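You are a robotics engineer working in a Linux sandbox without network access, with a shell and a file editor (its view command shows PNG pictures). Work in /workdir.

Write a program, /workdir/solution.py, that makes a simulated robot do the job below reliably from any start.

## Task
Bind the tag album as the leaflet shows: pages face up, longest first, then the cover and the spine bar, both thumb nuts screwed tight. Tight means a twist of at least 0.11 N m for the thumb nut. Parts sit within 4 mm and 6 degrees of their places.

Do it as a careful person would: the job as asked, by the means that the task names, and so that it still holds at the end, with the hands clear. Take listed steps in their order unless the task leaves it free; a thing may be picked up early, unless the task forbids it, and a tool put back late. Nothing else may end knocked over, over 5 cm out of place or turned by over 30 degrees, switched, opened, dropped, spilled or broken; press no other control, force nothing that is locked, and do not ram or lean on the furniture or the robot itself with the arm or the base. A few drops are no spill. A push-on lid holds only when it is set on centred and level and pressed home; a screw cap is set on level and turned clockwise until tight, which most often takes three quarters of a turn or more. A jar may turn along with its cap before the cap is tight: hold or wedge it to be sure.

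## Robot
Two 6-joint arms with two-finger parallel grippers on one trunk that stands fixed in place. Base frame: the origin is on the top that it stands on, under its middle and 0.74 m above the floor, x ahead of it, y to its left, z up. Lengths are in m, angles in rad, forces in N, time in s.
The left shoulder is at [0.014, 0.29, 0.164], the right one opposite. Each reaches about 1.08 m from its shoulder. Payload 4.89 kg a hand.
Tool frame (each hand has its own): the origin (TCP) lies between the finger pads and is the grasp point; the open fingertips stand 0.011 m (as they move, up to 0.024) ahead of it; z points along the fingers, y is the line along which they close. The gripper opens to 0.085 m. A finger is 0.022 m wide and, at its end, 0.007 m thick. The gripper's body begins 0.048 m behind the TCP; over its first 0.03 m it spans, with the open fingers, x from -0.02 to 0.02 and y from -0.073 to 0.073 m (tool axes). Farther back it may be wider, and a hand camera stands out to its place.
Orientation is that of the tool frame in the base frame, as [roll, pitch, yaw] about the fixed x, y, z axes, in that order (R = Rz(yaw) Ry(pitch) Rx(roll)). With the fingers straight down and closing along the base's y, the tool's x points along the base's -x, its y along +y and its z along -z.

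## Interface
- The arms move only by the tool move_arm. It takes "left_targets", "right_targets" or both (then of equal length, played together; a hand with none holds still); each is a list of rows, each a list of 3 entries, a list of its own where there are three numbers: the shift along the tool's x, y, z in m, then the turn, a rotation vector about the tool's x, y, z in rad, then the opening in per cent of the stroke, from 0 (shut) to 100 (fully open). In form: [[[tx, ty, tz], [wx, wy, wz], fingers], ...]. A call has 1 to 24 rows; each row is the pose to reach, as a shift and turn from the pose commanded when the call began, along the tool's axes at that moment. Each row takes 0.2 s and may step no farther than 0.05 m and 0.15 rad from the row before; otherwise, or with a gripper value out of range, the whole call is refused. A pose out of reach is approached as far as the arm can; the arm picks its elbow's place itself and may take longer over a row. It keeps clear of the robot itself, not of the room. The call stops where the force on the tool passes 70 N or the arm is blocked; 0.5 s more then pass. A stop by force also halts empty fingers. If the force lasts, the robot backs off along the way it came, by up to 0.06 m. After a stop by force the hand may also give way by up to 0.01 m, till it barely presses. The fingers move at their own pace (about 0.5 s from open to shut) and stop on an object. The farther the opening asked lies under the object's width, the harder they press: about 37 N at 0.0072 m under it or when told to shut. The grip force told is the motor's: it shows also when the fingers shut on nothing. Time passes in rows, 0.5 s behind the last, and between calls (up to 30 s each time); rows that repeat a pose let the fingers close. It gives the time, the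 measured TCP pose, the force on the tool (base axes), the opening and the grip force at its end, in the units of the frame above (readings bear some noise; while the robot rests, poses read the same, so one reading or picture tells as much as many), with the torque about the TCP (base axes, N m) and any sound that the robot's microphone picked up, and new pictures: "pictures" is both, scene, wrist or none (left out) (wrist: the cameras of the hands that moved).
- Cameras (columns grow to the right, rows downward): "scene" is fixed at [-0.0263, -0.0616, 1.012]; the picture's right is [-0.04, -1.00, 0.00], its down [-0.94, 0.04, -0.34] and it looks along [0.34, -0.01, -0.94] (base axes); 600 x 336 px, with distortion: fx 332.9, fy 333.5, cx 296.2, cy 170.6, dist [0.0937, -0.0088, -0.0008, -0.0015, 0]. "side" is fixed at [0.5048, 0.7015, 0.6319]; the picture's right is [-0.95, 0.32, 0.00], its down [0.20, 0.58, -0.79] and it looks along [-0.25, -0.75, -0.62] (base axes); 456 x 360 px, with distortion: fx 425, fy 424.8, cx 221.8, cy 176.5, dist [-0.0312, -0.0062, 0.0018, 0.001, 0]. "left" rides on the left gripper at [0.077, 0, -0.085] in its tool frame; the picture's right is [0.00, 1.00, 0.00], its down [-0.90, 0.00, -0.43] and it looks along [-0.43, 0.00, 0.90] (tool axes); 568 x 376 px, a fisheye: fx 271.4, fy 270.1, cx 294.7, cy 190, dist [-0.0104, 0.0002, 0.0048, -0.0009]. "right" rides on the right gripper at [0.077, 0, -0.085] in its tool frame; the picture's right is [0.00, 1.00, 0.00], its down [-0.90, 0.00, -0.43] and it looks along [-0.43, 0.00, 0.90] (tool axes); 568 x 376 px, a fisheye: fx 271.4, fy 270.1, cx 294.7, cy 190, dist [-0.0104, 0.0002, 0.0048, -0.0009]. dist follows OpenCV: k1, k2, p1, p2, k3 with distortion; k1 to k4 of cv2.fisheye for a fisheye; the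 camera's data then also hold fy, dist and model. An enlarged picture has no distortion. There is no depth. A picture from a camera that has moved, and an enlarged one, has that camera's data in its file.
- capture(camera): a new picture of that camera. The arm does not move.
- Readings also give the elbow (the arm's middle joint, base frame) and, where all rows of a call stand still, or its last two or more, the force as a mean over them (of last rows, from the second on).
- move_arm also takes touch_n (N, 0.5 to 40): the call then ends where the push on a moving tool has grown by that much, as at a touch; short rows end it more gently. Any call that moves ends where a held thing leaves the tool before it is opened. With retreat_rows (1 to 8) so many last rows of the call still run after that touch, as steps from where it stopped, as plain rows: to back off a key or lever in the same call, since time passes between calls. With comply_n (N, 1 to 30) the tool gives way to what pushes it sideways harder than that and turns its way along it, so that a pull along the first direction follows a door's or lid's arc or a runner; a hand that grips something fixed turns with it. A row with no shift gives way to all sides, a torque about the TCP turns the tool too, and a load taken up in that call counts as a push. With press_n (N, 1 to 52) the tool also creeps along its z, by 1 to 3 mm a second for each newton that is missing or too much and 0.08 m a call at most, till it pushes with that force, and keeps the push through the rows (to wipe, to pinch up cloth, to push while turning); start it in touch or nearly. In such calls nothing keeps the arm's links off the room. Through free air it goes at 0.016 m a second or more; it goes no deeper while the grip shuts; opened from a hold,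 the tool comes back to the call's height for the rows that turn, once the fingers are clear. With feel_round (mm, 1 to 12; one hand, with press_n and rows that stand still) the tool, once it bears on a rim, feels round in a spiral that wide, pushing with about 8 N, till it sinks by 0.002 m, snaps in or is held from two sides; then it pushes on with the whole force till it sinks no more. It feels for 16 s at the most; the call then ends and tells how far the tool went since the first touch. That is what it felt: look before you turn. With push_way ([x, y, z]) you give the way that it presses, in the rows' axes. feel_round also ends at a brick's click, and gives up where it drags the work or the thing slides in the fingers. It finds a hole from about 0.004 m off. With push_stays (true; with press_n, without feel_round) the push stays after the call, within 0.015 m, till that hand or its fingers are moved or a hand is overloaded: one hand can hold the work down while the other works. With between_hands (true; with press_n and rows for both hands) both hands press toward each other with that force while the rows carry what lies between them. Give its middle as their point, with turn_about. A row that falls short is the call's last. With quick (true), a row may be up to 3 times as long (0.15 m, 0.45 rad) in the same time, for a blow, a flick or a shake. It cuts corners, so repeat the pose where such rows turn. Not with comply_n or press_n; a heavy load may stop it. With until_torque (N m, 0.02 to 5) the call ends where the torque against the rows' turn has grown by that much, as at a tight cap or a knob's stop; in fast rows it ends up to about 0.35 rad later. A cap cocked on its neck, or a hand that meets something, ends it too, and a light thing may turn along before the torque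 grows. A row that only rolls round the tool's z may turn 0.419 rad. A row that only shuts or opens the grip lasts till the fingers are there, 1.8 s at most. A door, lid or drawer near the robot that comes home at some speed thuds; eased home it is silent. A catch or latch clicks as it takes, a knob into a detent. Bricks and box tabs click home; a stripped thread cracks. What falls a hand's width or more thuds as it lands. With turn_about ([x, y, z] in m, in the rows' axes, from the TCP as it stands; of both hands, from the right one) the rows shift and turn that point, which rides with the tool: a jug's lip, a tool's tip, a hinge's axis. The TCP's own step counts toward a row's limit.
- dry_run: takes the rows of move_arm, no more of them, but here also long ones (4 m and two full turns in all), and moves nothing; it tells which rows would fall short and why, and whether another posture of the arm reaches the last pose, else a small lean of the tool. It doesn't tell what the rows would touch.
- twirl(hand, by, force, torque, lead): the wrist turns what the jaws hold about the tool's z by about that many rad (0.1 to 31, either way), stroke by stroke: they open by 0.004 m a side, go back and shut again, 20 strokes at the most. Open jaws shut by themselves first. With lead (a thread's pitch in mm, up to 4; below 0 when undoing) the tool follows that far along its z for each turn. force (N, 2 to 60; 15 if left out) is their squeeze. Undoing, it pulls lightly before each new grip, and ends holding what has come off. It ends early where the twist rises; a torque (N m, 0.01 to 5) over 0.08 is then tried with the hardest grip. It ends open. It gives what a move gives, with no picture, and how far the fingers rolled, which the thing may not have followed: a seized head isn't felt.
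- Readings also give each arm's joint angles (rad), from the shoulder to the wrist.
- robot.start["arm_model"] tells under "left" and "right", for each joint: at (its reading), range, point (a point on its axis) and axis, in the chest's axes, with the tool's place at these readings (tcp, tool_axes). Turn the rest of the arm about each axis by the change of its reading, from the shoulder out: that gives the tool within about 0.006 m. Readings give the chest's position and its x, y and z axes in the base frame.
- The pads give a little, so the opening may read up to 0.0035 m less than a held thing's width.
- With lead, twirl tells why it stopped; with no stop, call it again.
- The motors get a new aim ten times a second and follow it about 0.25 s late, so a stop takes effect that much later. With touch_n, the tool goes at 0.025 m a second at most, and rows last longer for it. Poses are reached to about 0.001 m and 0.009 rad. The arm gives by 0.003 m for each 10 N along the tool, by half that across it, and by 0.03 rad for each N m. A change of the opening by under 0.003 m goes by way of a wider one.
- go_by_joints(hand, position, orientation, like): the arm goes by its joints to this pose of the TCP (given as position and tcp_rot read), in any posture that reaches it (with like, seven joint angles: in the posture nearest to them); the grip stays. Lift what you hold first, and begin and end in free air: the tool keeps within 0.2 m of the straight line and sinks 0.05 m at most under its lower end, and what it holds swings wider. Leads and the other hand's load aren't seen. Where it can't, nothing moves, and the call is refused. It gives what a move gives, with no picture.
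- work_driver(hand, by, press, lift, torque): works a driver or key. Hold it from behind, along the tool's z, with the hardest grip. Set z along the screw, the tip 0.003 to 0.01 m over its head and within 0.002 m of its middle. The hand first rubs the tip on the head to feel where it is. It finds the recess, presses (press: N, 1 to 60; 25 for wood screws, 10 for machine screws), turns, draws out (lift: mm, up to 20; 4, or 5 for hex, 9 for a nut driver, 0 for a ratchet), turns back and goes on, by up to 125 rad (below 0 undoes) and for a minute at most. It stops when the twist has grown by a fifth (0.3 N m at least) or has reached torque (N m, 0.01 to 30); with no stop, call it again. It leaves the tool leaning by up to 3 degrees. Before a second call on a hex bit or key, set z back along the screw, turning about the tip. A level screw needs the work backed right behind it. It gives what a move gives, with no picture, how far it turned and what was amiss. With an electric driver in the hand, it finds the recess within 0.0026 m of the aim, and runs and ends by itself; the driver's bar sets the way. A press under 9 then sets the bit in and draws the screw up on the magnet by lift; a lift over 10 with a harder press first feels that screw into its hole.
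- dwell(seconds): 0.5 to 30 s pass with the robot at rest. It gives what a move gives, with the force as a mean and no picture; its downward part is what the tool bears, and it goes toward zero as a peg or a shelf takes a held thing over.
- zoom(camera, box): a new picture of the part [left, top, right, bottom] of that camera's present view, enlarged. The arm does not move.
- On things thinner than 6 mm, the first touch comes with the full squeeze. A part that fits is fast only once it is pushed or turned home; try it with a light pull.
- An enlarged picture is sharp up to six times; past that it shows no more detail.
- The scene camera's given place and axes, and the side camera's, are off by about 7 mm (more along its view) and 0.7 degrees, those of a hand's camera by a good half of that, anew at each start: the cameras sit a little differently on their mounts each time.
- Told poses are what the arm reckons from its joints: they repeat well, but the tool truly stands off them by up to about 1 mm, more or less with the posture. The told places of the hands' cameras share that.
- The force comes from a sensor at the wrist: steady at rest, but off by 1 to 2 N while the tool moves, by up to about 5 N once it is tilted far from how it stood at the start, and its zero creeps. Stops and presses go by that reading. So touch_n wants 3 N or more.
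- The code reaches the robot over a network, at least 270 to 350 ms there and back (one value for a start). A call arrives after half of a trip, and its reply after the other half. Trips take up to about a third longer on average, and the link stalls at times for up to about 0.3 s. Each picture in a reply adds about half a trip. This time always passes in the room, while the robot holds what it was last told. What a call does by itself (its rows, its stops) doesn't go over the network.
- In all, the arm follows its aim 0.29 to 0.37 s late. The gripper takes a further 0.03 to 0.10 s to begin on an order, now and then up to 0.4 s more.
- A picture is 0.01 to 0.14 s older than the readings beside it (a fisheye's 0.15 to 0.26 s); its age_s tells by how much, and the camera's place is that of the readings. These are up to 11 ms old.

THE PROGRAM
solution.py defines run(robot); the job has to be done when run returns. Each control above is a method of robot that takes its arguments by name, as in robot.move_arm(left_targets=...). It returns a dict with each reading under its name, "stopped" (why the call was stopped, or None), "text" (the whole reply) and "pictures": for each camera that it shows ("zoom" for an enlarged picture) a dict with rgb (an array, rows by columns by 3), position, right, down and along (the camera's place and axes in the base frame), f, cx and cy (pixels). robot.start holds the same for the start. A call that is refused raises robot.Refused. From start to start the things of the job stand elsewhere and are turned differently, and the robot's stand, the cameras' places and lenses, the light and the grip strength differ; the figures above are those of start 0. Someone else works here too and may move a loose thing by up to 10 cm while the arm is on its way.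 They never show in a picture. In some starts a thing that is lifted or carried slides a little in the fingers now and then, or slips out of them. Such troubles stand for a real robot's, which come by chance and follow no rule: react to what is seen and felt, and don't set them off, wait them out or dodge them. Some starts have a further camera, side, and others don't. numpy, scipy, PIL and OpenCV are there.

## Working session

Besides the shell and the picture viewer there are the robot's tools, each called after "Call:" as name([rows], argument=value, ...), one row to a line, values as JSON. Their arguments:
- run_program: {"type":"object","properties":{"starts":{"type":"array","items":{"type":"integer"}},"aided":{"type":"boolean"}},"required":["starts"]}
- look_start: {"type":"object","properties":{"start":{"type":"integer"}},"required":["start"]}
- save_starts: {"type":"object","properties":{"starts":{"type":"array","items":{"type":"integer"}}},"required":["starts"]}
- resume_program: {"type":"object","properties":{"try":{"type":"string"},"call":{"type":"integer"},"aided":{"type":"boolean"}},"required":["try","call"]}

Start 0 reads:
clock: 0.0
left_position: [0.6433, 0.0719, 0.256]
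left_tcp_rot: [3.141, 0.0, -3.141]
left_ft_force: [0.0, 0.0, 0.0]
left_torque: [0.0, 0.0, 0.0]
left_width: 0.0853
left_gripper_force: 0.0
left_joint angles: [0.34, 0.431, 0.0, 1.272, 1.703, 1.571, 0.34]
left_elbow: [0.2248, 0.3539, 0.5501]
right_position: [0.5054, -0.4134, 0.3175]
right_tcp_rot: [-3.14, 0.0, -3.14]
right_ft_force: [0.0, 0.0, 0.0]
right_torque: [0.0, 0.0, 0.0]
right_width: 0.0853
right_gripper_force: 0.1
right_joint angles: [-0.291, -0.157, 0.0, 1.791, 1.634, 1.573, -0.291]
right_elbow: [-0.0021, -0.394, 0.584]
chest position: [0.0001, 0.0001, 0.164]
chest axes: [[1.0, 0.0004, 0.0], [-0.0004, 1.0, 0.0], [0.0, 0.0, 1.0]]
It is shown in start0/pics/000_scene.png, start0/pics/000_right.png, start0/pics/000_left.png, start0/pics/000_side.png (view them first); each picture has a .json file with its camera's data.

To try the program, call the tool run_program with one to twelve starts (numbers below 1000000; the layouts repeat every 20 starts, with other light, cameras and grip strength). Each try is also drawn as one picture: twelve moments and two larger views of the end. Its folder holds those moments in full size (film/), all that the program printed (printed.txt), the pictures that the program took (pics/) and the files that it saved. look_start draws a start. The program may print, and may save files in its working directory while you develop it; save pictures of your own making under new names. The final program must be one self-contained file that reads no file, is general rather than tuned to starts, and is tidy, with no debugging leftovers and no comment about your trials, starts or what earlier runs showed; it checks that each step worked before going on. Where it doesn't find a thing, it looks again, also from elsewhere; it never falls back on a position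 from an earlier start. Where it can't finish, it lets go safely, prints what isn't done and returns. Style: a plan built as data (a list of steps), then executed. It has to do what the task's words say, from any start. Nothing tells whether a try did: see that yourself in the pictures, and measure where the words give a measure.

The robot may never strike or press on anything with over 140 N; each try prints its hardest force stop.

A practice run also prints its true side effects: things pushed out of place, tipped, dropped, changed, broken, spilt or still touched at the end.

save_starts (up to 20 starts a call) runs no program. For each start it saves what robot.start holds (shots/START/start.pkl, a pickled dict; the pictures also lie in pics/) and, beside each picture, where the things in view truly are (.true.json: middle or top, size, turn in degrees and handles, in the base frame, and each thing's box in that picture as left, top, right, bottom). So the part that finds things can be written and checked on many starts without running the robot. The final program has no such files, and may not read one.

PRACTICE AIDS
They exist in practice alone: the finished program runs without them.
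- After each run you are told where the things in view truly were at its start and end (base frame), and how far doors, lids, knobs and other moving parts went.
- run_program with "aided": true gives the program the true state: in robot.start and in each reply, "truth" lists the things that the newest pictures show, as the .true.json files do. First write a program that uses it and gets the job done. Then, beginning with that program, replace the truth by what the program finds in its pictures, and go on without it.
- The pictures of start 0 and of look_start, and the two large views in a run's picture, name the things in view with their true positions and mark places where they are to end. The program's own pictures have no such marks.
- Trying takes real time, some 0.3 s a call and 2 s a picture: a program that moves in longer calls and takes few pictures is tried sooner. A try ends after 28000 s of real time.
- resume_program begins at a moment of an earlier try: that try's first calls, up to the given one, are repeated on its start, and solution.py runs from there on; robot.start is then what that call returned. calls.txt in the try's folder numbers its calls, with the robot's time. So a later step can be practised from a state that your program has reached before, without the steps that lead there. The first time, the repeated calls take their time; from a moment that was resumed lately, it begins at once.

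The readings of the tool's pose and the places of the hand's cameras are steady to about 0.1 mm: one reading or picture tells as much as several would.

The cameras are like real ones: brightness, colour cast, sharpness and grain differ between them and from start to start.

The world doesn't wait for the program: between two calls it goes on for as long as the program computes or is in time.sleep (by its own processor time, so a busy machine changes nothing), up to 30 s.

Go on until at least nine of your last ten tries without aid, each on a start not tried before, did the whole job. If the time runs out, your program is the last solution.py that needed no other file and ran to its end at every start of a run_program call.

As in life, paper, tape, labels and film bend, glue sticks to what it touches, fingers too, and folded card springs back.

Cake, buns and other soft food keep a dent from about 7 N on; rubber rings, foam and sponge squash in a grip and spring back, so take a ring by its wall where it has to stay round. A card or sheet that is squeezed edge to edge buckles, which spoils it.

```bash
cd /workdir; ls -laR . | head -60; cat start0/pics/*.json | head -150; nproc; python3 --version
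```

```text
.:
total 16
drwxr-xr-x  4 agent agent 4096 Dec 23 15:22 .
drwxr-xr-x 22 root  root  4096 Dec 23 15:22 ..
drwxr-xr-x  2 agent agent 4096 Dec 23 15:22 pics
drwxr-xr-x  3 agent agent 4096 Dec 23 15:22 start0

./pics:
total 8
drwxr-xr-x 2 agent agent 4096 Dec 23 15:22 .
drwxr-xr-x 4 agent agent 4096 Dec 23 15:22 ..

./start0:
total 12
drwxr-xr-x 3 agent agent 4096 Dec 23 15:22 .
drwxr-xr-x 4 agent agent 4096 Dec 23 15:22 ..
drwxr-xr-x 2 agent agent 4096 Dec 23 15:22 pics

./start0/pics:
total 1148
drwxr-xr-x 2 agent agent   4096 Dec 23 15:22 .
drwxr-xr-x 3 agent agent   4096 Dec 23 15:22 ..
-rw-r--r-- 1 agent agent    270 Jan  1  1970 000_left.json
-rw-r--r-- 1 agent agent 330538 Jan  1  1970 000_left.png
-rw-r--r-- 1 agent agent    273 Jan  1  1970 000_right.json
-rw-r--r-- 1 agent agent 256727 Jan  1  1970 000_right.png
-rw-r--r-- 1 agent agent    277 Jan  1  1970 000_scene.json
-rw-r--r-- 1 agent agent 307329 Jan  1  1970 000_scene.png
-rw-r--r-- 1 agent agent    275 Jan  1  1970 000_side.json
-rw-r--r-- 1 agent agent 248422 Jan  1  1970 000_side.png
{"position": [0.5666, 0.0723, 0.3406], "right": [-0.0008, 1.0, 0.0016], "down": [0.903, 0.0001, 0.4295], "along": [0.4295, 0.0018, -0.903], "f": 271.4, "cx": 294.7, "cy": 190.0, "fy": 270.1, "dist": [-0.0104, 0.0002, 0.0048, -0.0009], "model": "fisheye", "age_s": 0.247}{"position": [0.4285, -0.4129, 0.4018], "right": [-0.0012, 1.0, 0.0005], "down": [0.9029, 0.0009, 0.4299], "along": [0.4299, 0.0009, -0.9029], "f": 271.4, "cx": 294.7, "cy": 190.0, "fy": 270.1, "dist": [-0.0104, 0.0002, 0.0048, -0.0009], "model": "fisheye", "age_s": 0.233}{"position": [-0.0263, -0.0616, 1.012], "right": [-0.04, -0.9992, 0.0], "down": [-0.9383, 0.0376, -0.3439], "along": [0.3436, -0.0138, -0.939], "f": 332.9, "cx": 296.2, "cy": 170.6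, "fy": 333.5, "dist": [0.0937, -0.0088, -0.0008, -0.0015, 0], "model": "radial", "age_s": 0.053}{"position": [0.5048, 0.7015, 0.6319], "right": [-0.9481, 0.3181, 0.0], "down": [0.196, 0.5842, -0.7876], "along": [-0.2505, -0.7467, -0.6162], "f": 425.0, "cx": 221.8, "cy": 176.5, "fy": 424.8, "dist": [-0.0312, -0.0062, 0.0018, 0.001, 0], "model": "radial", "age_s": 0.045}2
Python 3.13.15
```

View /workdir/start0/pics/000_scene.png

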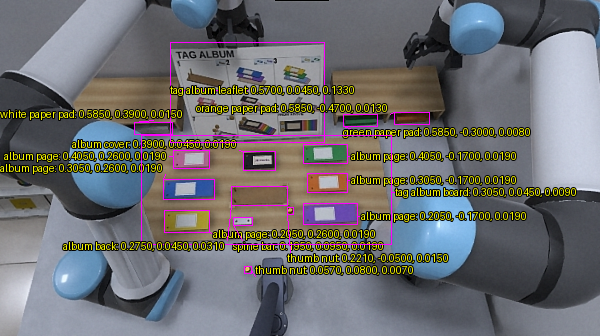

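View /workdir/start0/pics/000_right.png

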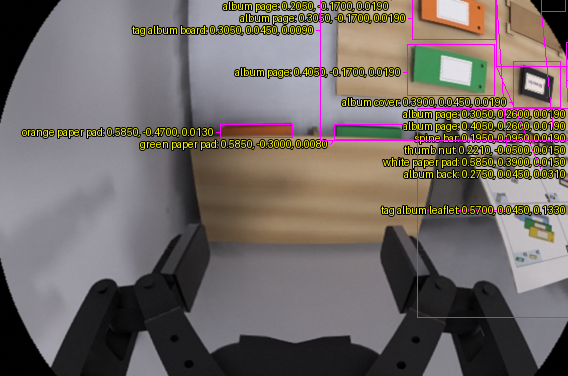

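View /workdir/start0/pics/000_left.png

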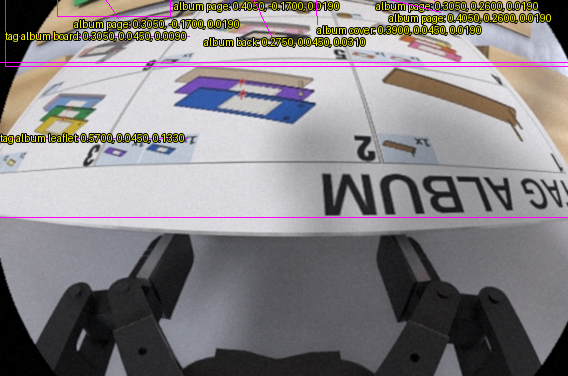

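View /workdir/start0/pics/000_side.png

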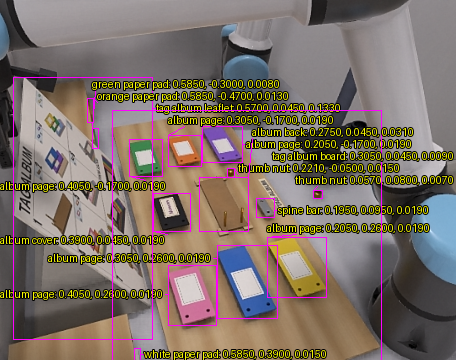

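Call:
save_starts(starts=[0,1,2,3,4,5,6,7,8,9,10,11,12,13,14,15,16,17,18,19])

```text
shots/0: start.pkl, pics/000_scene.true.json, pics/000_right.true.json, pics/000_left.true.json, pics/000_side.true.json
shots/1: start.pkl, pics/000_scene.true.json, pics/000_right.true.json, pics/000_left.true.json, pics/000_side.true.json
shots/2: start.pkl, pics/000_scene.true.json, pics/000_right.true.json, pics/000_left.true.json, pics/000_side.true.json
shots/3: start.pkl, pics/000_scene.true.json, pics/000_right.true.json, pics/000_left.true.json, pics/000_side.true.json
shots/4: start.pkl, pics/000_scene.true.json, pics/000_right.true.json, pics/000_left.true.json, pics/000_side.true.json
shots/5: start.pkl, pics/000_scene.true.json, pics/000_right.true.json, pics/000_left.true.json, pics/000_side.true.json
shots/6: start.pkl, pics/000_scene.true.json, pics/000_right.true.json, pics/000_left.true.json, pics/000_side.true.json
shots/7: start.pkl, pics/000_scene.true.json, pics/000_right.true.json, pics/000_left.true.json, pics/000_side.true.json
shots/8: start.pkl, pics/000_scene.true.json, pics/000_right.true.json, pics/000_left.true.json, pics/000_side.true.json
shots/9: start.pkl, pics/000_scene.true.json, pics/000_right.true.json, pics/000_left.true.json, pics/000_side.true.json
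shots/10: start.pkl, pics/000_scene.true.json, pics/000_right.true.json, pics/000_left.true.json, pics/000_side.true.json
shots/11: start.pkl, pics/000_scene.true.json, pics/000_right.true.json, pics/000_left.true.json, pics/000_side.true.json
shots/12: start.pkl, pics/000_scene.true.json, pics/000_right.true.json, pics/000_left.true.json, pics/000_side.true.json
shots/13: start.pkl, pics/000_scene.true.json, pics/000_right.true.json, pics/000_left.true.json, pics/000_side.true.json
shots/14: start.pkl, pics/000_scene.true.json, pics/000_right.true.json, pics/000_left.true.json, pics/000_side.true.json
shots/15: start.pkl, pics/000_scene.true.json, pics/000_right.true.json, pics/000_left.true.json, pics/000_side.true.json
shots/16: start.pkl, pics/000_scene.true.json, pics/000_right.true.json, pics/000_left.true.json, pics/000_side.true.json
shots/17: start.pkl, pics/000_scene.true.json, pics/000_right.true.json, pics/000_left.true.json, pics/000_side.true.json
shots/18: start.pkl, pics/000_scene.true.json, pics/000_right.true.json, pics/000_left.true.json, pics/000_side.true.json
shots/19: start.pkl, pics/000_scene.true.json, pics/000_right.true.json, pics/000_left.true.json, pics/000_side.true.json
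```

```bash
cd /workdir; ls shots/0 shots/0/pics; cat shots/0/pics/000_scene.true.json; python3 -c "
import pickle
s=pickle.load(open('shots/0/start.pkl','rb'))
for k,v in s.items():
    if k=='pictures':
        for c,p in v.items(): print(c,{a:(b if a!='rgb' else b.shape) for a,b in p.items()})
    else: print(k,repr(v))
"
```

```text
shots/0:
pics
start.pkl

shots/0/pics:
000_left.json
000_left.png
000_left.true.json
000_right.json
000_right.png
000_right.true.json
000_scene.json
000_scene.png
000_scene.true.json
000_side.json
000_side.png
000_side.true.json
{"time_s": 0.0, "things": [{"name": "album page", "centre": [0.205, -0.17, 0.019], "size": [0.16, 0.056, 0.004], "yaw": -90.0, "tilt": 0, "foot_top_z": [0.017, 0.021], "box": [303, 203, 357, 224]}, {"name": "album page", "centre": [0.305, 0.26, 0.019], "size": [0.15, 0.056, 0.004], "yaw": -90.0, "tilt": 0, "foot_top_z": [0.017, 0.021], "box": [163, 179, 214, 199]}, {"name": "album page", "centre": [0.405, -0.17, 0.019], "size": [0.14, 0.056, 0.004], "yaw": -90.0, "tilt": 0, "foot_top_z": [0.017, 0.021], "box": [303, 144, 347, 163]}, {"name": "album page", "centre": [0.205, 0.26, 0.019], "size": [0.13, 0.056, 0.004], "yaw": -90.0, "tilt": 0, "foot_top_z": [0.017, 0.021], "box": [164, 210, 209, 232]}, {"name": "album page", "centre": [0.305, -0.17, 0.019], "size": [0.12, 0.056, 0.004], "yaw": -90.0, "tilt": 0, "foot_top_z": [0.017, 0.021], "box": [307, 173, 347, 192]}, {"name": "album page", "centre": [0.405, 0.26, 0.019], "size": [0.11, 0.056, 0.004], "yaw": -90.0, "tilt": 0, "foot_top_z": [0.017, 0.021], "box": [173, 150, 209, 168]}, {"name": "album cover", "centre": [0.39, 0.045, 0.019], "size": [0.1, 0.056, 0.004], "yaw": -90.0, "tilt": 0, "foot_top_z": [0.017, 0.021], "box": [243, 151, 275, 170]}, {"name": "spine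 bar", "centre": [0.195, 0.095, 0.019], "size": [0.02, 0.056, 0.004], "yaw": 0.0, "tilt": 0, "foot_top_z": [0.017, 0.021], "box": [233, 217, 252, 225]}, {"name": "thumb nut", "centre": [0.057, 0.08, 0.007], "size": [0.018, 0.018, 0.014], "yaw": 95.0, "tilt": 0, "foot_top_z": [0.0, 0.014], "box": [244, 266, 251, 273]}, {"name": "thumb nut", "centre": [0.221, -0.05, 0.015], "size": [0.018, 0.018, 0.014], "yaw": 7.0, "tilt": 0, "foot_top_z": [0.008, 0.022], "box": [287, 207, 293, 214]}, {"name": "tag album leaflet", "centre": [0.57, 0.045, 0.133], "size": [0.42, 0.193, 0.265], "yaw": -90.0, "tilt": 0, "foot_top_z": [0.0, 0.265], "box": [170, 42, 324, 142]}, {"name": "orange paper pad", "centre": [0.585, -0.47, 0.013], "size": [0.105, 0.148, 0.025], "yaw": -89.0, "tilt": 0, "foot_top_z": [0.0, 0.025], "box": [394, 112, 429, 124]}, {"name": "green paper pad", "centre": [0.585, -0.3, 0.008], "size": [0.105, 0.148, 0.016], "yaw": -89.0, "tilt": 0, "foot_top_z": [0.0, 0.016], "box": [343, 114, 377, 126]}, {"name": "white paper pad", "centre": [0.585, 0.39, 0.015], "size": [0.105, 0.148, 0.03], "yaw": -91.0, "tilt": 0, "foot_top_z": [0.0, 0.03], "box": [134, 122, 172, 134]}, {"name": "tag album board", "centre": [0.305, 0.045, 0.009], "size": [0.8, 0.32, 0.017], "yaw": -90.0, "tilt": 0, "foot_top_z": [0.0, 0.017], "box": [141, 135, 391, 244]}, {"name": "album back", "centre": [0.275, 0.045, 0.031], "size": [0.17, 0.056, 0.046], "yaw": -90.0, "tilt": 0, "foot_top_z": [0.008, 0.054], "box": [231, 186, 287, 205]}]}stopped None
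text 'clock: 0.0\nleft_position: [0.6433, 0.0719, 0.256]\nleft_tcp_rot: [3.141, 0.0, -3.141]\nleft_ft_force: [0.0, 0.0, 0.0]\nleft_torque: [0.0, 0.0, 0.0]\nleft_width: 0.0853\nleft_gripper_force: 0.0\nleft_joint angles: [0.34, 0.431, 0.0, 1.272, 1.703, 1.571, 0.34]\nleft_elbow: [0.2248, 0.3539, 0.5501]\nright_position: [0.5054, -0.4134, 0.3175]\nright_tcp_rot: [-3.14, 0.0, -3.14]\nright_ft_force: [0.0, 0.0, 0.0]\nright_torque: [0.0, 0.0, 0.0]\nright_width: 0.0853\nright_gripper_force: 0.1\nright_joint angles: [-0.291, -0.157, 0.0, 1.791, 1.634, 1.573, -0.291]\nright_elbow: [-0.0021, -0.394, 0.584]\nchest position: [0.0001, 0.0001, 0.164]\nchest axes: [[1.0, 0.0004, 0.0], [-0.0004, 1.0, 0.0], [0.0, 0.0, 1.0]]'
clock 0.0
left_position [0.6433, 0.0719, 0.256]
left_tcp_rot [3.141, 0.0, -3.141]
left_ft_force [0.0, 0.0, 0.0]
left_torque [0.0, 0.0, 0.0]
left_width 0.0853
left_gripper_force 0.0
left_joint angles [0.34, 0.431, 0.0, 1.272, 1.703, 1.571, 0.34]
left_elbow [0.2248, 0.3539, 0.5501]
right_position [0.5054, -0.4134, 0.3175]
right_tcp_rot [-3.14, 0.0, -3.14]
right_ft_force [0.0, 0.0, 0.0]
right_torque [0.0, 0.0, 0.0]
right_width 0.0853
right_gripper_force 0.1
right_joint angles [-0.291, -0.157, 0.0, 1.791, 1.634, 1.573, -0.291]
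right_elbow [-0.0021, -0.394, 0.584]
chest position [0.0001, 0.0001, 0.164]
chest axes [[1.0, 0.0004, 0.0], [-0.0004, 1.0, 0.0], [0.0, 0.0, 1.0]]
scene {'position': array([-0.0263, -0.0616,  1.012 ]), 'right': array([-0.04  , -0.9992,  0.    ]), 'down': array([-0.9383,  0.0376, -0.3439]), 'along': array([ 0.3436, -0.0138, -0.939 ]), 'f': 332.9, 'cx': 296.2, 'cy': 170.6, 'fy': 333.5, 'dist': array([ 0.0937, -0.0088, -0.0008, -0.0015,  0.    ]), 'model': 'radial', 'age_s': 0.053, 'rgb': (336, 600, 3)}
right {'position': array([ 0.4285, -0.4129,  0.4018]), 'right': array([-1.2e-03,  1.0e+00,  5.0e-04]), 'down': array([9.029e-01, 9.000e-04, 4.299e-01]), 'along': array([ 4.299e-01,  9.000e-04, -9.029e-01]), 'f': 271.4, 'cx': 294.7, 'cy': 190.0, 'fy': 270.1, 'dist': array([-0.0104,  0.0002,  0.0048, -0.0009]), 'model': 'fisheye', 'age_s': 0.233, 'rgb': (376, 568, 3)}
left {'position': array([0.5666, 0.0723, 0.3406]), 'right': array([-8.0e-04,  1.0e+00,  1.6e-03]), 'down': array([9.030e-01, 1.000e-04, 4.295e-01]), 'along': array([ 0.4295,  0.0018, -0.903 ]), 'f': 271.4, 'cx': 294.7, 'cy': 190.0, 'fy': 270.1, 'dist': array([-0.0104,  0.0002,  0.0048, -0.0009]), 'model': 'fisheye', 'age_s': 0.247, 'rgb': (376, 568, 3)}
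side {'position': array([0.5048, 0.7015, 0.6319]), 'right': array([-0.9481,  0.3181,  0.    ]), 'down': array([ 0.196 ,  0.5842, -0.7876]), 'along': array([-0.2505, -0.7467, -0.6162]), 'f': 425.0, 'cx': 221.8, 'cy': 176.5, 'fy': 424.8, 'dist': array([-0.0312, -0.0062,  0.0018,  0.001 ,  0.    ]), 'model': 'radial', 'age_s': 0.045, 'rgb': (360, 456, 3)}
arm_model {'left': {'at': [0.33964, 0.43092, 0.0, 1.27322, 1.70396, 1.57045, 0.33982], 'range': [[-2.96706, 2.96706], [-1.65806, 1.95477], [0.0, 0.0], [0.03491, 2.86234], [-1.15192, 4.76475], [-2.96706, 2.96706], [-3.05433, 3.05433]], 'point': [[0.06, 0.42, 0.0], [0.014, 0.2899, 0.0], [0.014, 0.2899, 0.0], [0.2251, 0.3543, 0.3862], [0.5914, 0.2248, 0.334], [0.5491, 0.1051, 0.3341], [0.6433, 0.0717, 0.234]], 'axis': [[0.0, 0.0, -1.0], [0.3331, 0.9429, 0.0], [0.0, 0.0, 0.0], [0.3331, 0.9429, 0.0], [-0.3331, -0.9429, 0.0], [0.9429, -0.3331, -0.0002], [0.0003, 0.0002, 1.0]], 'slides': [False, False, False, False, False, False, False], 'tcp': [0.6433, 0.0717, 0.092], 'tool_axes': [[-1.0, -0.0002, 0.0003], [-0.0002, 1.0, -0.0002], [-0.0003, -0.0002, -1.0]]}, 'right': {'at': [-0.29095, -0.15743, 0.0, 1.79018, 1.63328, 1.57184, -0.29164], 'range': [[-2.96706, 2.96706], [-1.65806, 1.95477], [0.0, 0.0], [0.03491, 2.86234], [-1.15192, 4.76475], [-2.96706, 2.96706], [-3.05433, 3.05433]], 'point': [[0.06, -0.42, 0.0], [0.0996, -0.2878, 0.0], [0.0996, -0.2878, 0.0], [-0.0019, -0.3942, 0.4198], [0.3729, -0.5064, 0.3955], [0.4094, -0.3847, 0.3955], [0.5052, -0.4136, 0.2956]], 'axis': [[0.0, 0.0, 1.0], [0.2869, 0.958, 0.0], [0.0, 0.0, 0.0], [0.2869, 0.958, 0.0], [-0.2869, -0.958, 0.0], [-0.958, 0.2869, -0.0006], [0.0003, -0.0012, -1.0]], 'slides': [False, False, False, False, False, False, False], 'tcp': [0.5052, -0.4137, 0.1535], 'tool_axes':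 [[-1.0, -0.0006, -0.0003], [-0.0006, 1.0, -0.0012], [0.0003, -0.0012, -1.0]]}}
```

```bash
cd /workdir; python3 -c "
import pickle,json,glob
for i in range(20):
    s=pickle.load(open(f'shots/{i}/start.pkl','rb'))
    print('=====',i,list(s['pictures']),s['left_position'],s['right_position'],s['left_tcp_rot'],s['right_tcp_rot'],s['chest position'],s['pictures']['scene']['position'], s['pictures']['scene']['rgb'].shape,s['pictures']['left']['rgb'].shape)
    T={}
    for f in sorted(glob.glob(f'shots/{i}/pics/*.true.json')):
        for t in json.load(open(f))['things']:
            T[(t['name'],tuple(t['centre']))]=t
    for k,t in sorted(T.items(), key=lambda x:(x[1]['name'],-x[1]['size'][0])):
        print('  ',t['name'],t['centre'],t['size'],t['yaw'],t['tilt'],t['foot_top_z'], {k:v for k,v in t.items() if k not in ('name','centre','size','yaw','tilt','foot_top_z','box')} or '')
" > truth.txt; head -150 truth.txt
```

```text
===== 0 ['scene', 'right', 'left', 'side'] [0.6433, 0.0719, 0.256] [0.5054, -0.4134, 0.3175] [3.141, 0.0, -3.141] [-3.14, 0.0, -3.14] [0.0001, 0.0001, 0.164] [-0.0263 -0.0616  1.012 ] (336, 600, 3) (376, 568, 3)
   album back [0.275, 0.045, 0.031] [0.17, 0.056, 0.046] -90.0 0 [0.008, 0.054] 
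   album cover [0.39, 0.045, 0.019] [0.1, 0.056, 0.004] -90.0 0 [0.017, 0.021] 
   album page [0.205, -0.17, 0.019] [0.16, 0.056, 0.004] -90.0 0 [0.017, 0.021] 
   album page [0.305, 0.26, 0.019] [0.15, 0.056, 0.004] -90.0 0 [0.017, 0.021] 
   album page [0.405, -0.17, 0.019] [0.14, 0.056, 0.004] -90.0 0 [0.017, 0.021] 
   album page [0.205, 0.26, 0.019] [0.13, 0.056, 0.004] -90.0 0 [0.017, 0.021] 
   album page [0.305, -0.17, 0.019] [0.12, 0.056, 0.004] -90.0 0 [0.017, 0.021] 
   album page [0.405, 0.26, 0.019] [0.11, 0.056, 0.004] -90.0 0 [0.017, 0.021] 
   green paper pad [0.585, -0.3, 0.008] [0.105, 0.148, 0.016] -89.0 0 [0.0, 0.016] 
   orange paper pad [0.585, -0.47, 0.013] [0.105, 0.148, 0.025] -89.0 0 [0.0, 0.025] 
   spine bar [0.195, 0.095, 0.019] [0.02, 0.056, 0.004] 0.0 0 [0.017, 0.021] 
   tag album board [0.305, 0.045, 0.009] [0.8, 0.32, 0.017] -90.0 0 [0.0, 0.017] 
   tag album leaflet [0.57, 0.045, 0.133] [0.42, 0.193, 0.265] -90.0 0 [0.0, 0.265] 
   thumb nut [0.057, 0.08, 0.007] [0.018, 0.018, 0.014] 95.0 0 [0.0, 0.014] 
   thumb nut [0.221, -0.05, 0.015] [0.018, 0.018, 0.014] 7.0 0 [0.008, 0.022] 
   white paper pad [0.585, 0.39, 0.015] [0.105, 0.148, 0.03] -91.0 0 [0.0, 0.03] 
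===== 1 ['scene', 'right', 'left', 'side'] [0.6186, 0.2182, 0.2621] [0.4789, -0.2917, 0.2609] [3.141, 0.002, -3.141] [3.14, 0.002, -3.14] [-0.0001, -0.0, 0.1641] [0.3167 0.2044 0.9965] (336, 600, 3) (376, 568, 3)
   album back [0.325, 0.095, 0.031] [0.17, 0.056, 0.046] -90.0 0 [0.008, 0.054] 
   album cover [0.44, 0.095, 0.019] [0.1, 0.056, 0.004] -90.0 0 [0.017, 0.021] 
   album page [0.255, -0.12, 0.019] [0.16, 0.056, 0.004] -90.0 0 [0.017, 0.021] 
   album page [0.355, 0.31, 0.019] [0.15, 0.056, 0.004] -90.0 0 [0.017, 0.021] 
   album page [0.455, -0.12, 0.019] [0.14, 0.056, 0.004] -90.0 0 [0.017, 0.021] 
   album page [0.255, 0.31, 0.019] [0.13, 0.056, 0.004] -90.0 0 [0.017, 0.021] 
   album page [0.355, -0.12, 0.019] [0.12, 0.056, 0.004] -90.0 0 [0.017, 0.021] 
   album page [0.455, 0.31, 0.019] [0.11, 0.056, 0.004] -90.0 0 [0.017, 0.021] 
   green paper pad [0.635, -0.25, 0.008] [0.105, 0.148, 0.016] -90.0 0 [0.0, 0.016] 
   orange paper pad [0.635, -0.42, 0.013] [0.105, 0.148, 0.025] -89.0 0 [0.0, 0.025] 
   spine bar [0.245, 0.145, 0.019] [0.02, 0.056, 0.004] 0.0 0 [0.017, 0.021] 
   tag album board [0.355, 0.095, 0.009] [0.8, 0.32, 0.017] -90.0 0 [0.0, 0.017] 
   tag album leaflet [0.62, 0.095, 0.133] [0.42, 0.193, 0.265] -90.0 0 [0.0, 0.265] 
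   thumb nut [0.134, -0.035, 0.007] [0.018, 0.018, 0.014] 129.0 0 [0.0, 0.014] 
   thumb nut [0.161, -0.108, 0.007] [0.018, 0.018, 0.014] -83.0 0 [0.0, 0.014] 
   white paper pad [0.635, 0.44, 0.015] [0.105, 0.148, 0.03] -91.0 0 [0.0, 0.03] 
===== 2 ['scene', 'right', 'left', 'side'] [0.6432, 0.0745, 0.2489] [0.4725, -0.3588, 0.2624] [-3.142, 0.0, -3.141] [-3.142, 0.0, -3.141] [-0.0, 0.0001, 0.1641] [ 0.3511 -0.1426  1.0087] (336, 600, 3) (376, 568, 3)
   album back [0.325, 0.045, 0.031] [0.17, 0.056, 0.046] -90.0 0 [0.008, 0.054] 
   album cover [0.44, 0.045, 0.019] [0.1, 0.056, 0.004] -90.0 0 [0.017, 0.021] 
   album page [0.255, -0.17, 0.019] [0.16, 0.056, 0.004] -90.0 0 [0.017, 0.021] 
   album page [0.355, 0.26, 0.019] [0.15, 0.056, 0.004] -90.0 0 [0.017, 0.021] 
   album page [0.455, -0.17, 0.019] [0.14, 0.056, 0.004] -90.0 0 [0.017, 0.021] 
   album page [0.255, 0.26, 0.019] [0.13, 0.056, 0.004] -90.0 0 [0.017, 0.021] 
   album page [0.355, -0.17, 0.019] [0.12, 0.056, 0.004] -90.0 0 [0.017, 0.021] 
   album page [0.455, 0.26, 0.019] [0.11, 0.056, 0.004] -90.0 0 [0.017, 0.021] 
   green paper pad [0.635, -0.3, 0.008] [0.105, 0.148, 0.016] -89.0 0 [0.0, 0.016] 
   orange paper pad [0.635, -0.47, 0.013] [0.105, 0.148, 0.025] -89.0 0 [0.0, 0.025] 
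   spine bar [0.245, 0.095, 0.019] [0.02, 0.056, 0.004] 0.0 0 [0.017, 0.021] 
   tag album board [0.355, 0.045, 0.009] [0.8, 0.32, 0.017] -90.0 0 [0.0, 0.017] 
   tag album leaflet [0.62, 0.045, 0.133] [0.42, 0.193, 0.265] -90.0 0 [0.0, 0.265] 
   thumb nut [0.263, -0.052, 0.015] [0.018, 0.018, 0.014] 60.0 0 [0.008, 0.022] 
   thumb nut [0.23, 0.148, 0.015] [0.018, 0.018, 0.014] 175.0 0 [0.008, 0.022] 
   white paper pad [0.635, 0.39, 0.015] [0.105, 0.148, 0.03] -91.0 0 [0.0, 0.03] 
===== 3 ['scene', 'right', 'left', 'side'] [0.5101, 0.2337, 0.2878] [0.6054, -0.3483, 0.2848] [-3.142, 0.0, -3.141] [-3.142, 0.0, 3.141] [0.0, 0.0001, 0.164] [-0.035  -0.111   1.0366] (336, 600, 3) (376, 568, 3)
   album back [0.325, 0.095, 0.031] [0.17, 0.056, 0.046] -90.0 0 [0.008, 0.054] 
   album cover [0.44, 0.095, 0.019] [0.1, 0.056, 0.004] -90.0 0 [0.017, 0.021] 
   album page [0.255, -0.12, 0.019] [0.16, 0.056, 0.004] -90.0 0 [0.017, 0.021] 
   album page [0.355, 0.31, 0.019] [0.15, 0.056, 0.004] -90.0 0 [0.017, 0.021] 
   album page [0.455, -0.12, 0.019] [0.14, 0.056, 0.004] -90.0 0 [0.017, 0.021] 
   album page [0.255, 0.31, 0.019] [0.13, 0.056, 0.004] -90.0 0 [0.017, 0.021] 
   album page [0.355, -0.12, 0.019] [0.12, 0.056, 0.004] -90.0 0 [0.017, 0.021] 
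   album page [0.455, 0.31, 0.019] [0.11, 0.056, 0.004] -90.0 0 [0.017, 0.021] 
   green paper pad [0.635, -0.25, 0.008] [0.105, 0.148, 0.016] -89.0 0 [0.0, 0.016] 
   orange paper pad [0.635, -0.42, 0.013] [0.105, 0.148, 0.025] -89.0 0 [0.0, 0.025] 
   spine bar [0.245, 0.145, 0.019] [0.02, 0.056, 0.004] 0.0 0 [0.017, 0.021] 
   tag album board [0.355, 0.095, 0.009] [0.8, 0.32, 0.017] -90.0 0 [0.0, 0.017] 
   tag album leaflet [0.62, 0.095, 0.133] [0.42, 0.193, 0.265] -90.0 0 [0.0, 0.265] 
   thumb nut [0.382, 0.074, 0.015] [0.018, 0.018, 0.014] -52.0 0 [0.008, 0.022] 
   thumb nut [0.166, 0.039, 0.007] [0.018, 0.018, 0.014] 175.0 0 [0.0, 0.014] 
   white paper pad [0.635, 0.44, 0.015] [0.105, 0.148, 0.03] -91.0 0 [0.0, 0.03] 
===== 4 ['scene', 'right', 'left', 'side'] [0.5241, 0.2004, 0.3325] [0.572, -0.2746, 0.3048] [3.142, 0.0, 3.141] [3.141, 0.0, 3.141] [-0.0, 0.0001, 0.164] [ 0.0049 -0.0505  1.0247] (336, 600, 3) (376, 568, 3)
   album back [0.325, 0.095, 0.031] [0.17, 0.056, 0.046] -90.0 0 [0.008, 0.054] 
   album cover [0.44, 0.095, 0.019] [0.1, 0.056, 0.004] -90.0 0 [0.017, 0.021] 
   album page [0.255, -0.12, 0.019] [0.16, 0.056, 0.004] -90.0 0 [0.017, 0.021] 
   album page [0.355, 0.31, 0.019] [0.15, 0.056, 0.004] -90.0 0 [0.017, 0.021] 
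   album page [0.455, -0.12, 0.019] [0.14, 0.056, 0.004] -90.0 0 [0.017, 0.021] 
   album page [0.255, 0.31, 0.019] [0.13, 0.056, 0.004] -90.0 0 [0.017, 0.021] 
   album page [0.355, -0.12, 0.019] [0.12, 0.056, 0.004] -90.0 0 [0.017, 0.021] 
   album page [0.455, 0.31, 0.019] [0.11, 0.056, 0.004] -90.0 0 [0.017, 0.021] 
   green paper pad [0.635, -0.25, 0.008] [0.105, 0.148, 0.016] -90.0 0 [0.0, 0.016] 
   orange paper pad [0.635, -0.42, 0.013] [0.105, 0.148, 0.025] -89.0 0 [0.0, 0.025] 
   spine bar [0.245, 0.145, 0.019] [0.02, 0.056, 0.004] 0.0 0 [0.017, 0.021] 
   tag album board [0.355, 0.095, 0.009] [0.8, 0.32, 0.017] -90.0 0 [0.0, 0.017] 
   tag album leaflet [0.62, 0.095, 0.133] [0.42, 0.193, 0.265] -90.0 0 [0.0, 0.265] 
   thumb nut [0.146, 0.087, 0.007] [0.018, 0.018, 0.014] -102.0 0 [0.0, 0.014] 
   thumb nut [0.213, 0.053, 0.015] [0.018, 0.018, 0.014] 6.0 0 [0.008, 0.022] 
   white paper pad [0.635, 0.44, 0.015] [0.105, 0.148, 0.03] -91.0 0 [0.0, 0.03] 
===== 5 ['scene', 'right', 'left', 'side'] [0.5882, 0.2126, 0.3158] [0.4663, -0.3118, 0.2934] [-3.141, 0.0, -3.14] [-3.14, 0.002, 3.141] [0.0001, 0.0001, 0.1639] [-0.0899 -0.1477  1.2997] (336, 600, 3) (376, 568, 3)
   album back [0.325, 0.095, 0.031] [0.17, 0.056, 0.046] -90.0 0 [0.008, 0.054] 
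   album cover [0.44, 0.095, 0.019] [0.1, 0.056, 0.004] -90.0 0 [0.017, 0.021] 
   album page [0.255, -0.12, 0.019] [0.16, 0.056, 0.004] -90.0 0 [0.017, 0.021] 
   album page [0.355, 0.31, 0.019] [0.15, 0.056, 0.004] -90.0 0 [0.017, 0.021] 
   album page [0.455, -0.12, 0.019] [0.14, 0.056, 0.004] -90.0 0 [0.017, 0.021] 
   album page [0.255, 0.31, 0.019] [0.13, 0.056, 0.004] -90.0 0 [0.017, 0.021] 
   album page [0.355, -0.12, 0.019] [0.12, 0.056, 0.004] -90.0 0 [0.017, 0.021] 
   album page [0.455, 0.31, 0.019] [0.11, 0.056, 0.004] -90.0 0 [0.017, 0.021] 
   green paper pad [0.635, -0.25, 0.008] [0.105, 0.148, 0.016] -89.0 0 [0.0, 0.016] 
   orange paper pad [0.635, -0.42, 0.013] [0.105, 0.148, 0.025] -89.0 0 [0.0, 0.025] 
   spine bar [0.245, 0.145, 0.019] [0.02, 0.056, 0.004] 0.0 0 [0.017, 0.021] 
   tag album board [0.355, 0.095, 0.009] [0.8, 0.32, 0.017] -90.0 0 [0.0, 0.017] 
   tag album leaflet [0.62, 0.095, 0.133] [0.42, 0.193, 0.265] -90.0 0 [0.0, 0.265] 
   thumb nut [0.171, -0.082, 0.007] [0.018, 0.018, 0.014] 146.0 0 [0.0, 0.014] 
   thumb nut [0.388, 0.004, 0.015] [0.018, 0.018, 0.014] 62.0 0 [0.008, 0.022] 
   white paper pad [0.635, 0.44, 0.015] [0.105, 0.148, 0.03] -91.0 0 [0.0, 0.03] 
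===== 6 ['scene', 'right', 'left', 'side'] [0.5032, 0.2487, 0.3047] [0.5264, -0.193, 0.2711] [-3.142, 0.002, 3.14] [-3.141, -0.002, -3.141] [0.0, 0.0, 0.1639] [0.1139 0.0226 1.0062] (336, 600, 3) (376, 568, 3)
   album back [0.325, 0.095, 0.031] [0.17, 0.056, 0.046] -90.0 0 [0.008, 0.054] 
   album cover [0.44, 0.095, 0.019] [0.1, 0.056, 0.004] -90.0 0 [0.017, 0.021] 
   album page [0.255, -0.12, 0.019] [0.16, 0.056, 0.004] -90.0 0 [0.017, 0.021] 
   album page [0.355, 0.31, 0.019] [0.15, 0.056, 0.004] -90.0 0 [0.017, 0.021] 
   album page [0.455, -0.12, 0.019] [0.14, 0.056, 0.004] -90.0 0 [0.017, 0.021] 
   album page [0.255, 0.31, 0.019] [0.13, 0.056, 0.004] -90.0 0 [0.017, 0.021] 
   album page [0.355, -0.12, 0.019] [0.12, 0.056, 0.004] -90.0 0 [0.017, 0.021] 
   album page [0.455, 0.31, 0.019] [0.11, 0.056, 0.004] -90.0 0 [0.017, 0.021] 
   green paper pad [0.635, -0.25, 0.008] [0.105, 0.148, 0.016] -90.0 0 [0.0, 0.016] 
   orange paper pad [0.635, -0.42, 0.013] [0.105, 0.148, 0.025] -89.0 0 [0.0, 0.025] 
   spine bar [0.245, 0.145, 0.019] [0.02, 0.056, 0.004] 0.0 0 [0.017, 0.021] 
   tag album board [0.355, 0.095, 0.009] [0.8, 0.32, 0.017] -90.0 0 [0.0, 0.017] 
   tag album leaflet [0.62, 0.095, 0.133] [0.42, 0.193, 0.265] -90.0 0 [0.0, 0.265] 
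   thumb nut [0.156, 0.169, 0.007] [0.018, 0.018, 0.014] -85.0 0 [0.0, 0.014] 
   thumb nut [0.185, -0.011, 0.01] [0.018, 0.018, 0.014] -40.0 33 [-0.002, 0.023] 
   white paper pad [0.635, 0.44, 0.015] [0.105, 0.148, 0.03] -91.0 0 [0.0, 0.03] 
===== 7 ['scene', 'right', 'left', 'side'] [0.5265, 0.1932, 0.3504] [0.5692, -0.3119, 0.3433] [3.142, 0.0, 3.141] [-3.141, 0.0, -3.14] [-0.0001, -0.0, 0.164] [0.0178 0.0147 1.0617] (336, 600, 3) (376, 568, 3)
   album back [0.325, 0.095, 0.031] [0.17, 0.056, 0.046] -90.0 0 [0.008, 0.054] 
   album cover [0.44, 0.095, 0.019] [0.1, 0.056, 0.004] -90.0 0 [0.017, 0.021] 
   album page [0.255, -0.12, 0.019] [0.16, 0.056, 0.004] -90.0 0 [0.017, 0.021] 
   album page [0.355, 0.31, 0.019] [0.15, 0.056, 0.004] -90.0 0 [0.017, 0.021] 
   album page [0.455, -0.12, 0.019] [0.14, 0.056, 0.004] -90.0 0 [0.017, 0.021] 
   album page [0.255, 0.31, 0.019] [0.13, 0.056, 0.004] -90.0 0 [0.017, 0.021] 
   album page [0.355, -0.12, 0.019] [0.12, 0.056, 0.004] -90.0 0 [0.017, 0.021] 
   album page [0.455, 0.31, 0.019] [0.11, 0.056, 0.004] -90.0 0 [0.017, 0.021] 
   green paper pad [0.635, -0.25, 0.008] [0.105, 0.148, 0.016] -89.0 0 [0.0, 0.016] 
   orange paper pad [0.635, -0.42, 0.013] [0.105, 0.148, 0.025] -89.0 0 [0.0, 0.025] 
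   spine bar [0.245, 0.145, 0.019] [0.02, 0.056, 0.004] 0.0 0 [0.017, 0.021] 
   tag album board [0.355, 0.095, 0.009] [0.8, 0.32, 0.017] -90.0 0 [0.0, 0.017] 
   tag album leaflet [0.62, 0.095, 0.133] [0.42, 0.193, 0.265] -90.0 0 [0.0, 0.265] 
   thumb nut [0.165, -0.098, 0.007] [0.018, 0.018, 0.014] -172.0 0 [0.0, 0.014] 
   thumb nut [0.368, -0.018, 0.015] [0.018, 0.018, 0.014] 1.0 0 [0.008, 0.022] 
   white paper pad [0.635, 0.44, 0.015] [0.105, 0.148, 0.03] -91.0 0 [0.0, 0.03] 
===== 8 ['scene', 'right', 'left', 'side'] [0.5194, 0.2111, 0.2443] [0.5523, -0.28, 0.3487] [-3.141, -0.002, -3.142] [3.142, 0.0, -3.142] [-0.0001, 0.0001, 0.1641] [-0.0098 -0.094   1.0277] (336, 600, 3) (376, 568, 3)
   album back [0.325, 0.095, 0.031] [0.17, 0.056, 0.046] -90.0 0 [0.008, 0.054] 
   album cover [0.44, 0.095, 0.019] [0.1, 0.056, 0.004] -90.0 0 [0.017, 0.021] 
   album page [0.255, -0.12, 0.019] [0.16, 0.056, 0.004] -90.0 0 [0.017, 0.021] 
   album page [0.355, 0.31, 0.019] [0.15, 0.056, 0.004] -90.0 0 [0.017, 0.021] 
   album page [0.455, -0.12, 0.019] [0.14, 0.056, 0.004] -90.0 0 [0.017, 0.021] 
   album page [0.255, 0.31, 0.019] [0.13, 0.056, 0.004] -90.0 0 [0.017, 0.021] 
   album page [0.355, -0.12, 0.019] [0.12, 0.056, 0.004] -90.0 0 [0.017, 0.021] 
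   album page [0.455, 0.31, 0.019] [0.11, 0.056, 0.004] -90.0 0 [0.017, 0.021] 
   green paper pad [0.635, -0.25, 0.008] [0.105, 0.148, 0.016] -90.0 0 [0.0, 0.016] 
   orange paper pad [0.635, -0.42, 0.013] [0.105, 0.148, 0.025] -89.0 0 [0.0, 0.025] 
   spine bar [0.245, 0.145, 0.019] [0.02, 0.056, 0.004] 0.0 0 [0.017, 0.021] 
   tag album board [0.355, 0.095, 0.009] [0.8, 0.32, 0.017] -90.0 0 [0.0, 0.017] 
   tag album leaflet [0.62, 0.095, 0.133] [0.42, 0.193, 0.265] -90.0 0 [0.0, 0.265] 
```

```bash
cd /workdir; python3 -c "
import pickle,numpy as np,cv2
ims=[]
for i in range(20):
    s=pickle.load(open(f'shots/{i}/start.pkl','rb'))
    im=s['pictures']['scene']['rgb'][...,::-1].copy()
    im=cv2.resize(im,(600,336))
    cv2.putText(im,str(i),(5,25),0,0.9,(0,0,255),2)
    ims.append(im)
for k in range(2):
    sub=ims[k*10:k*10+10]+[np.zeros_like(ims[0])]*2
    cv2.imwrite(f'/tmp/m{k}.png',np.vstack([np.hstack(sub[r*3:r*3+3]) for r in range(4)]))
"
```

```text
(no output)
```

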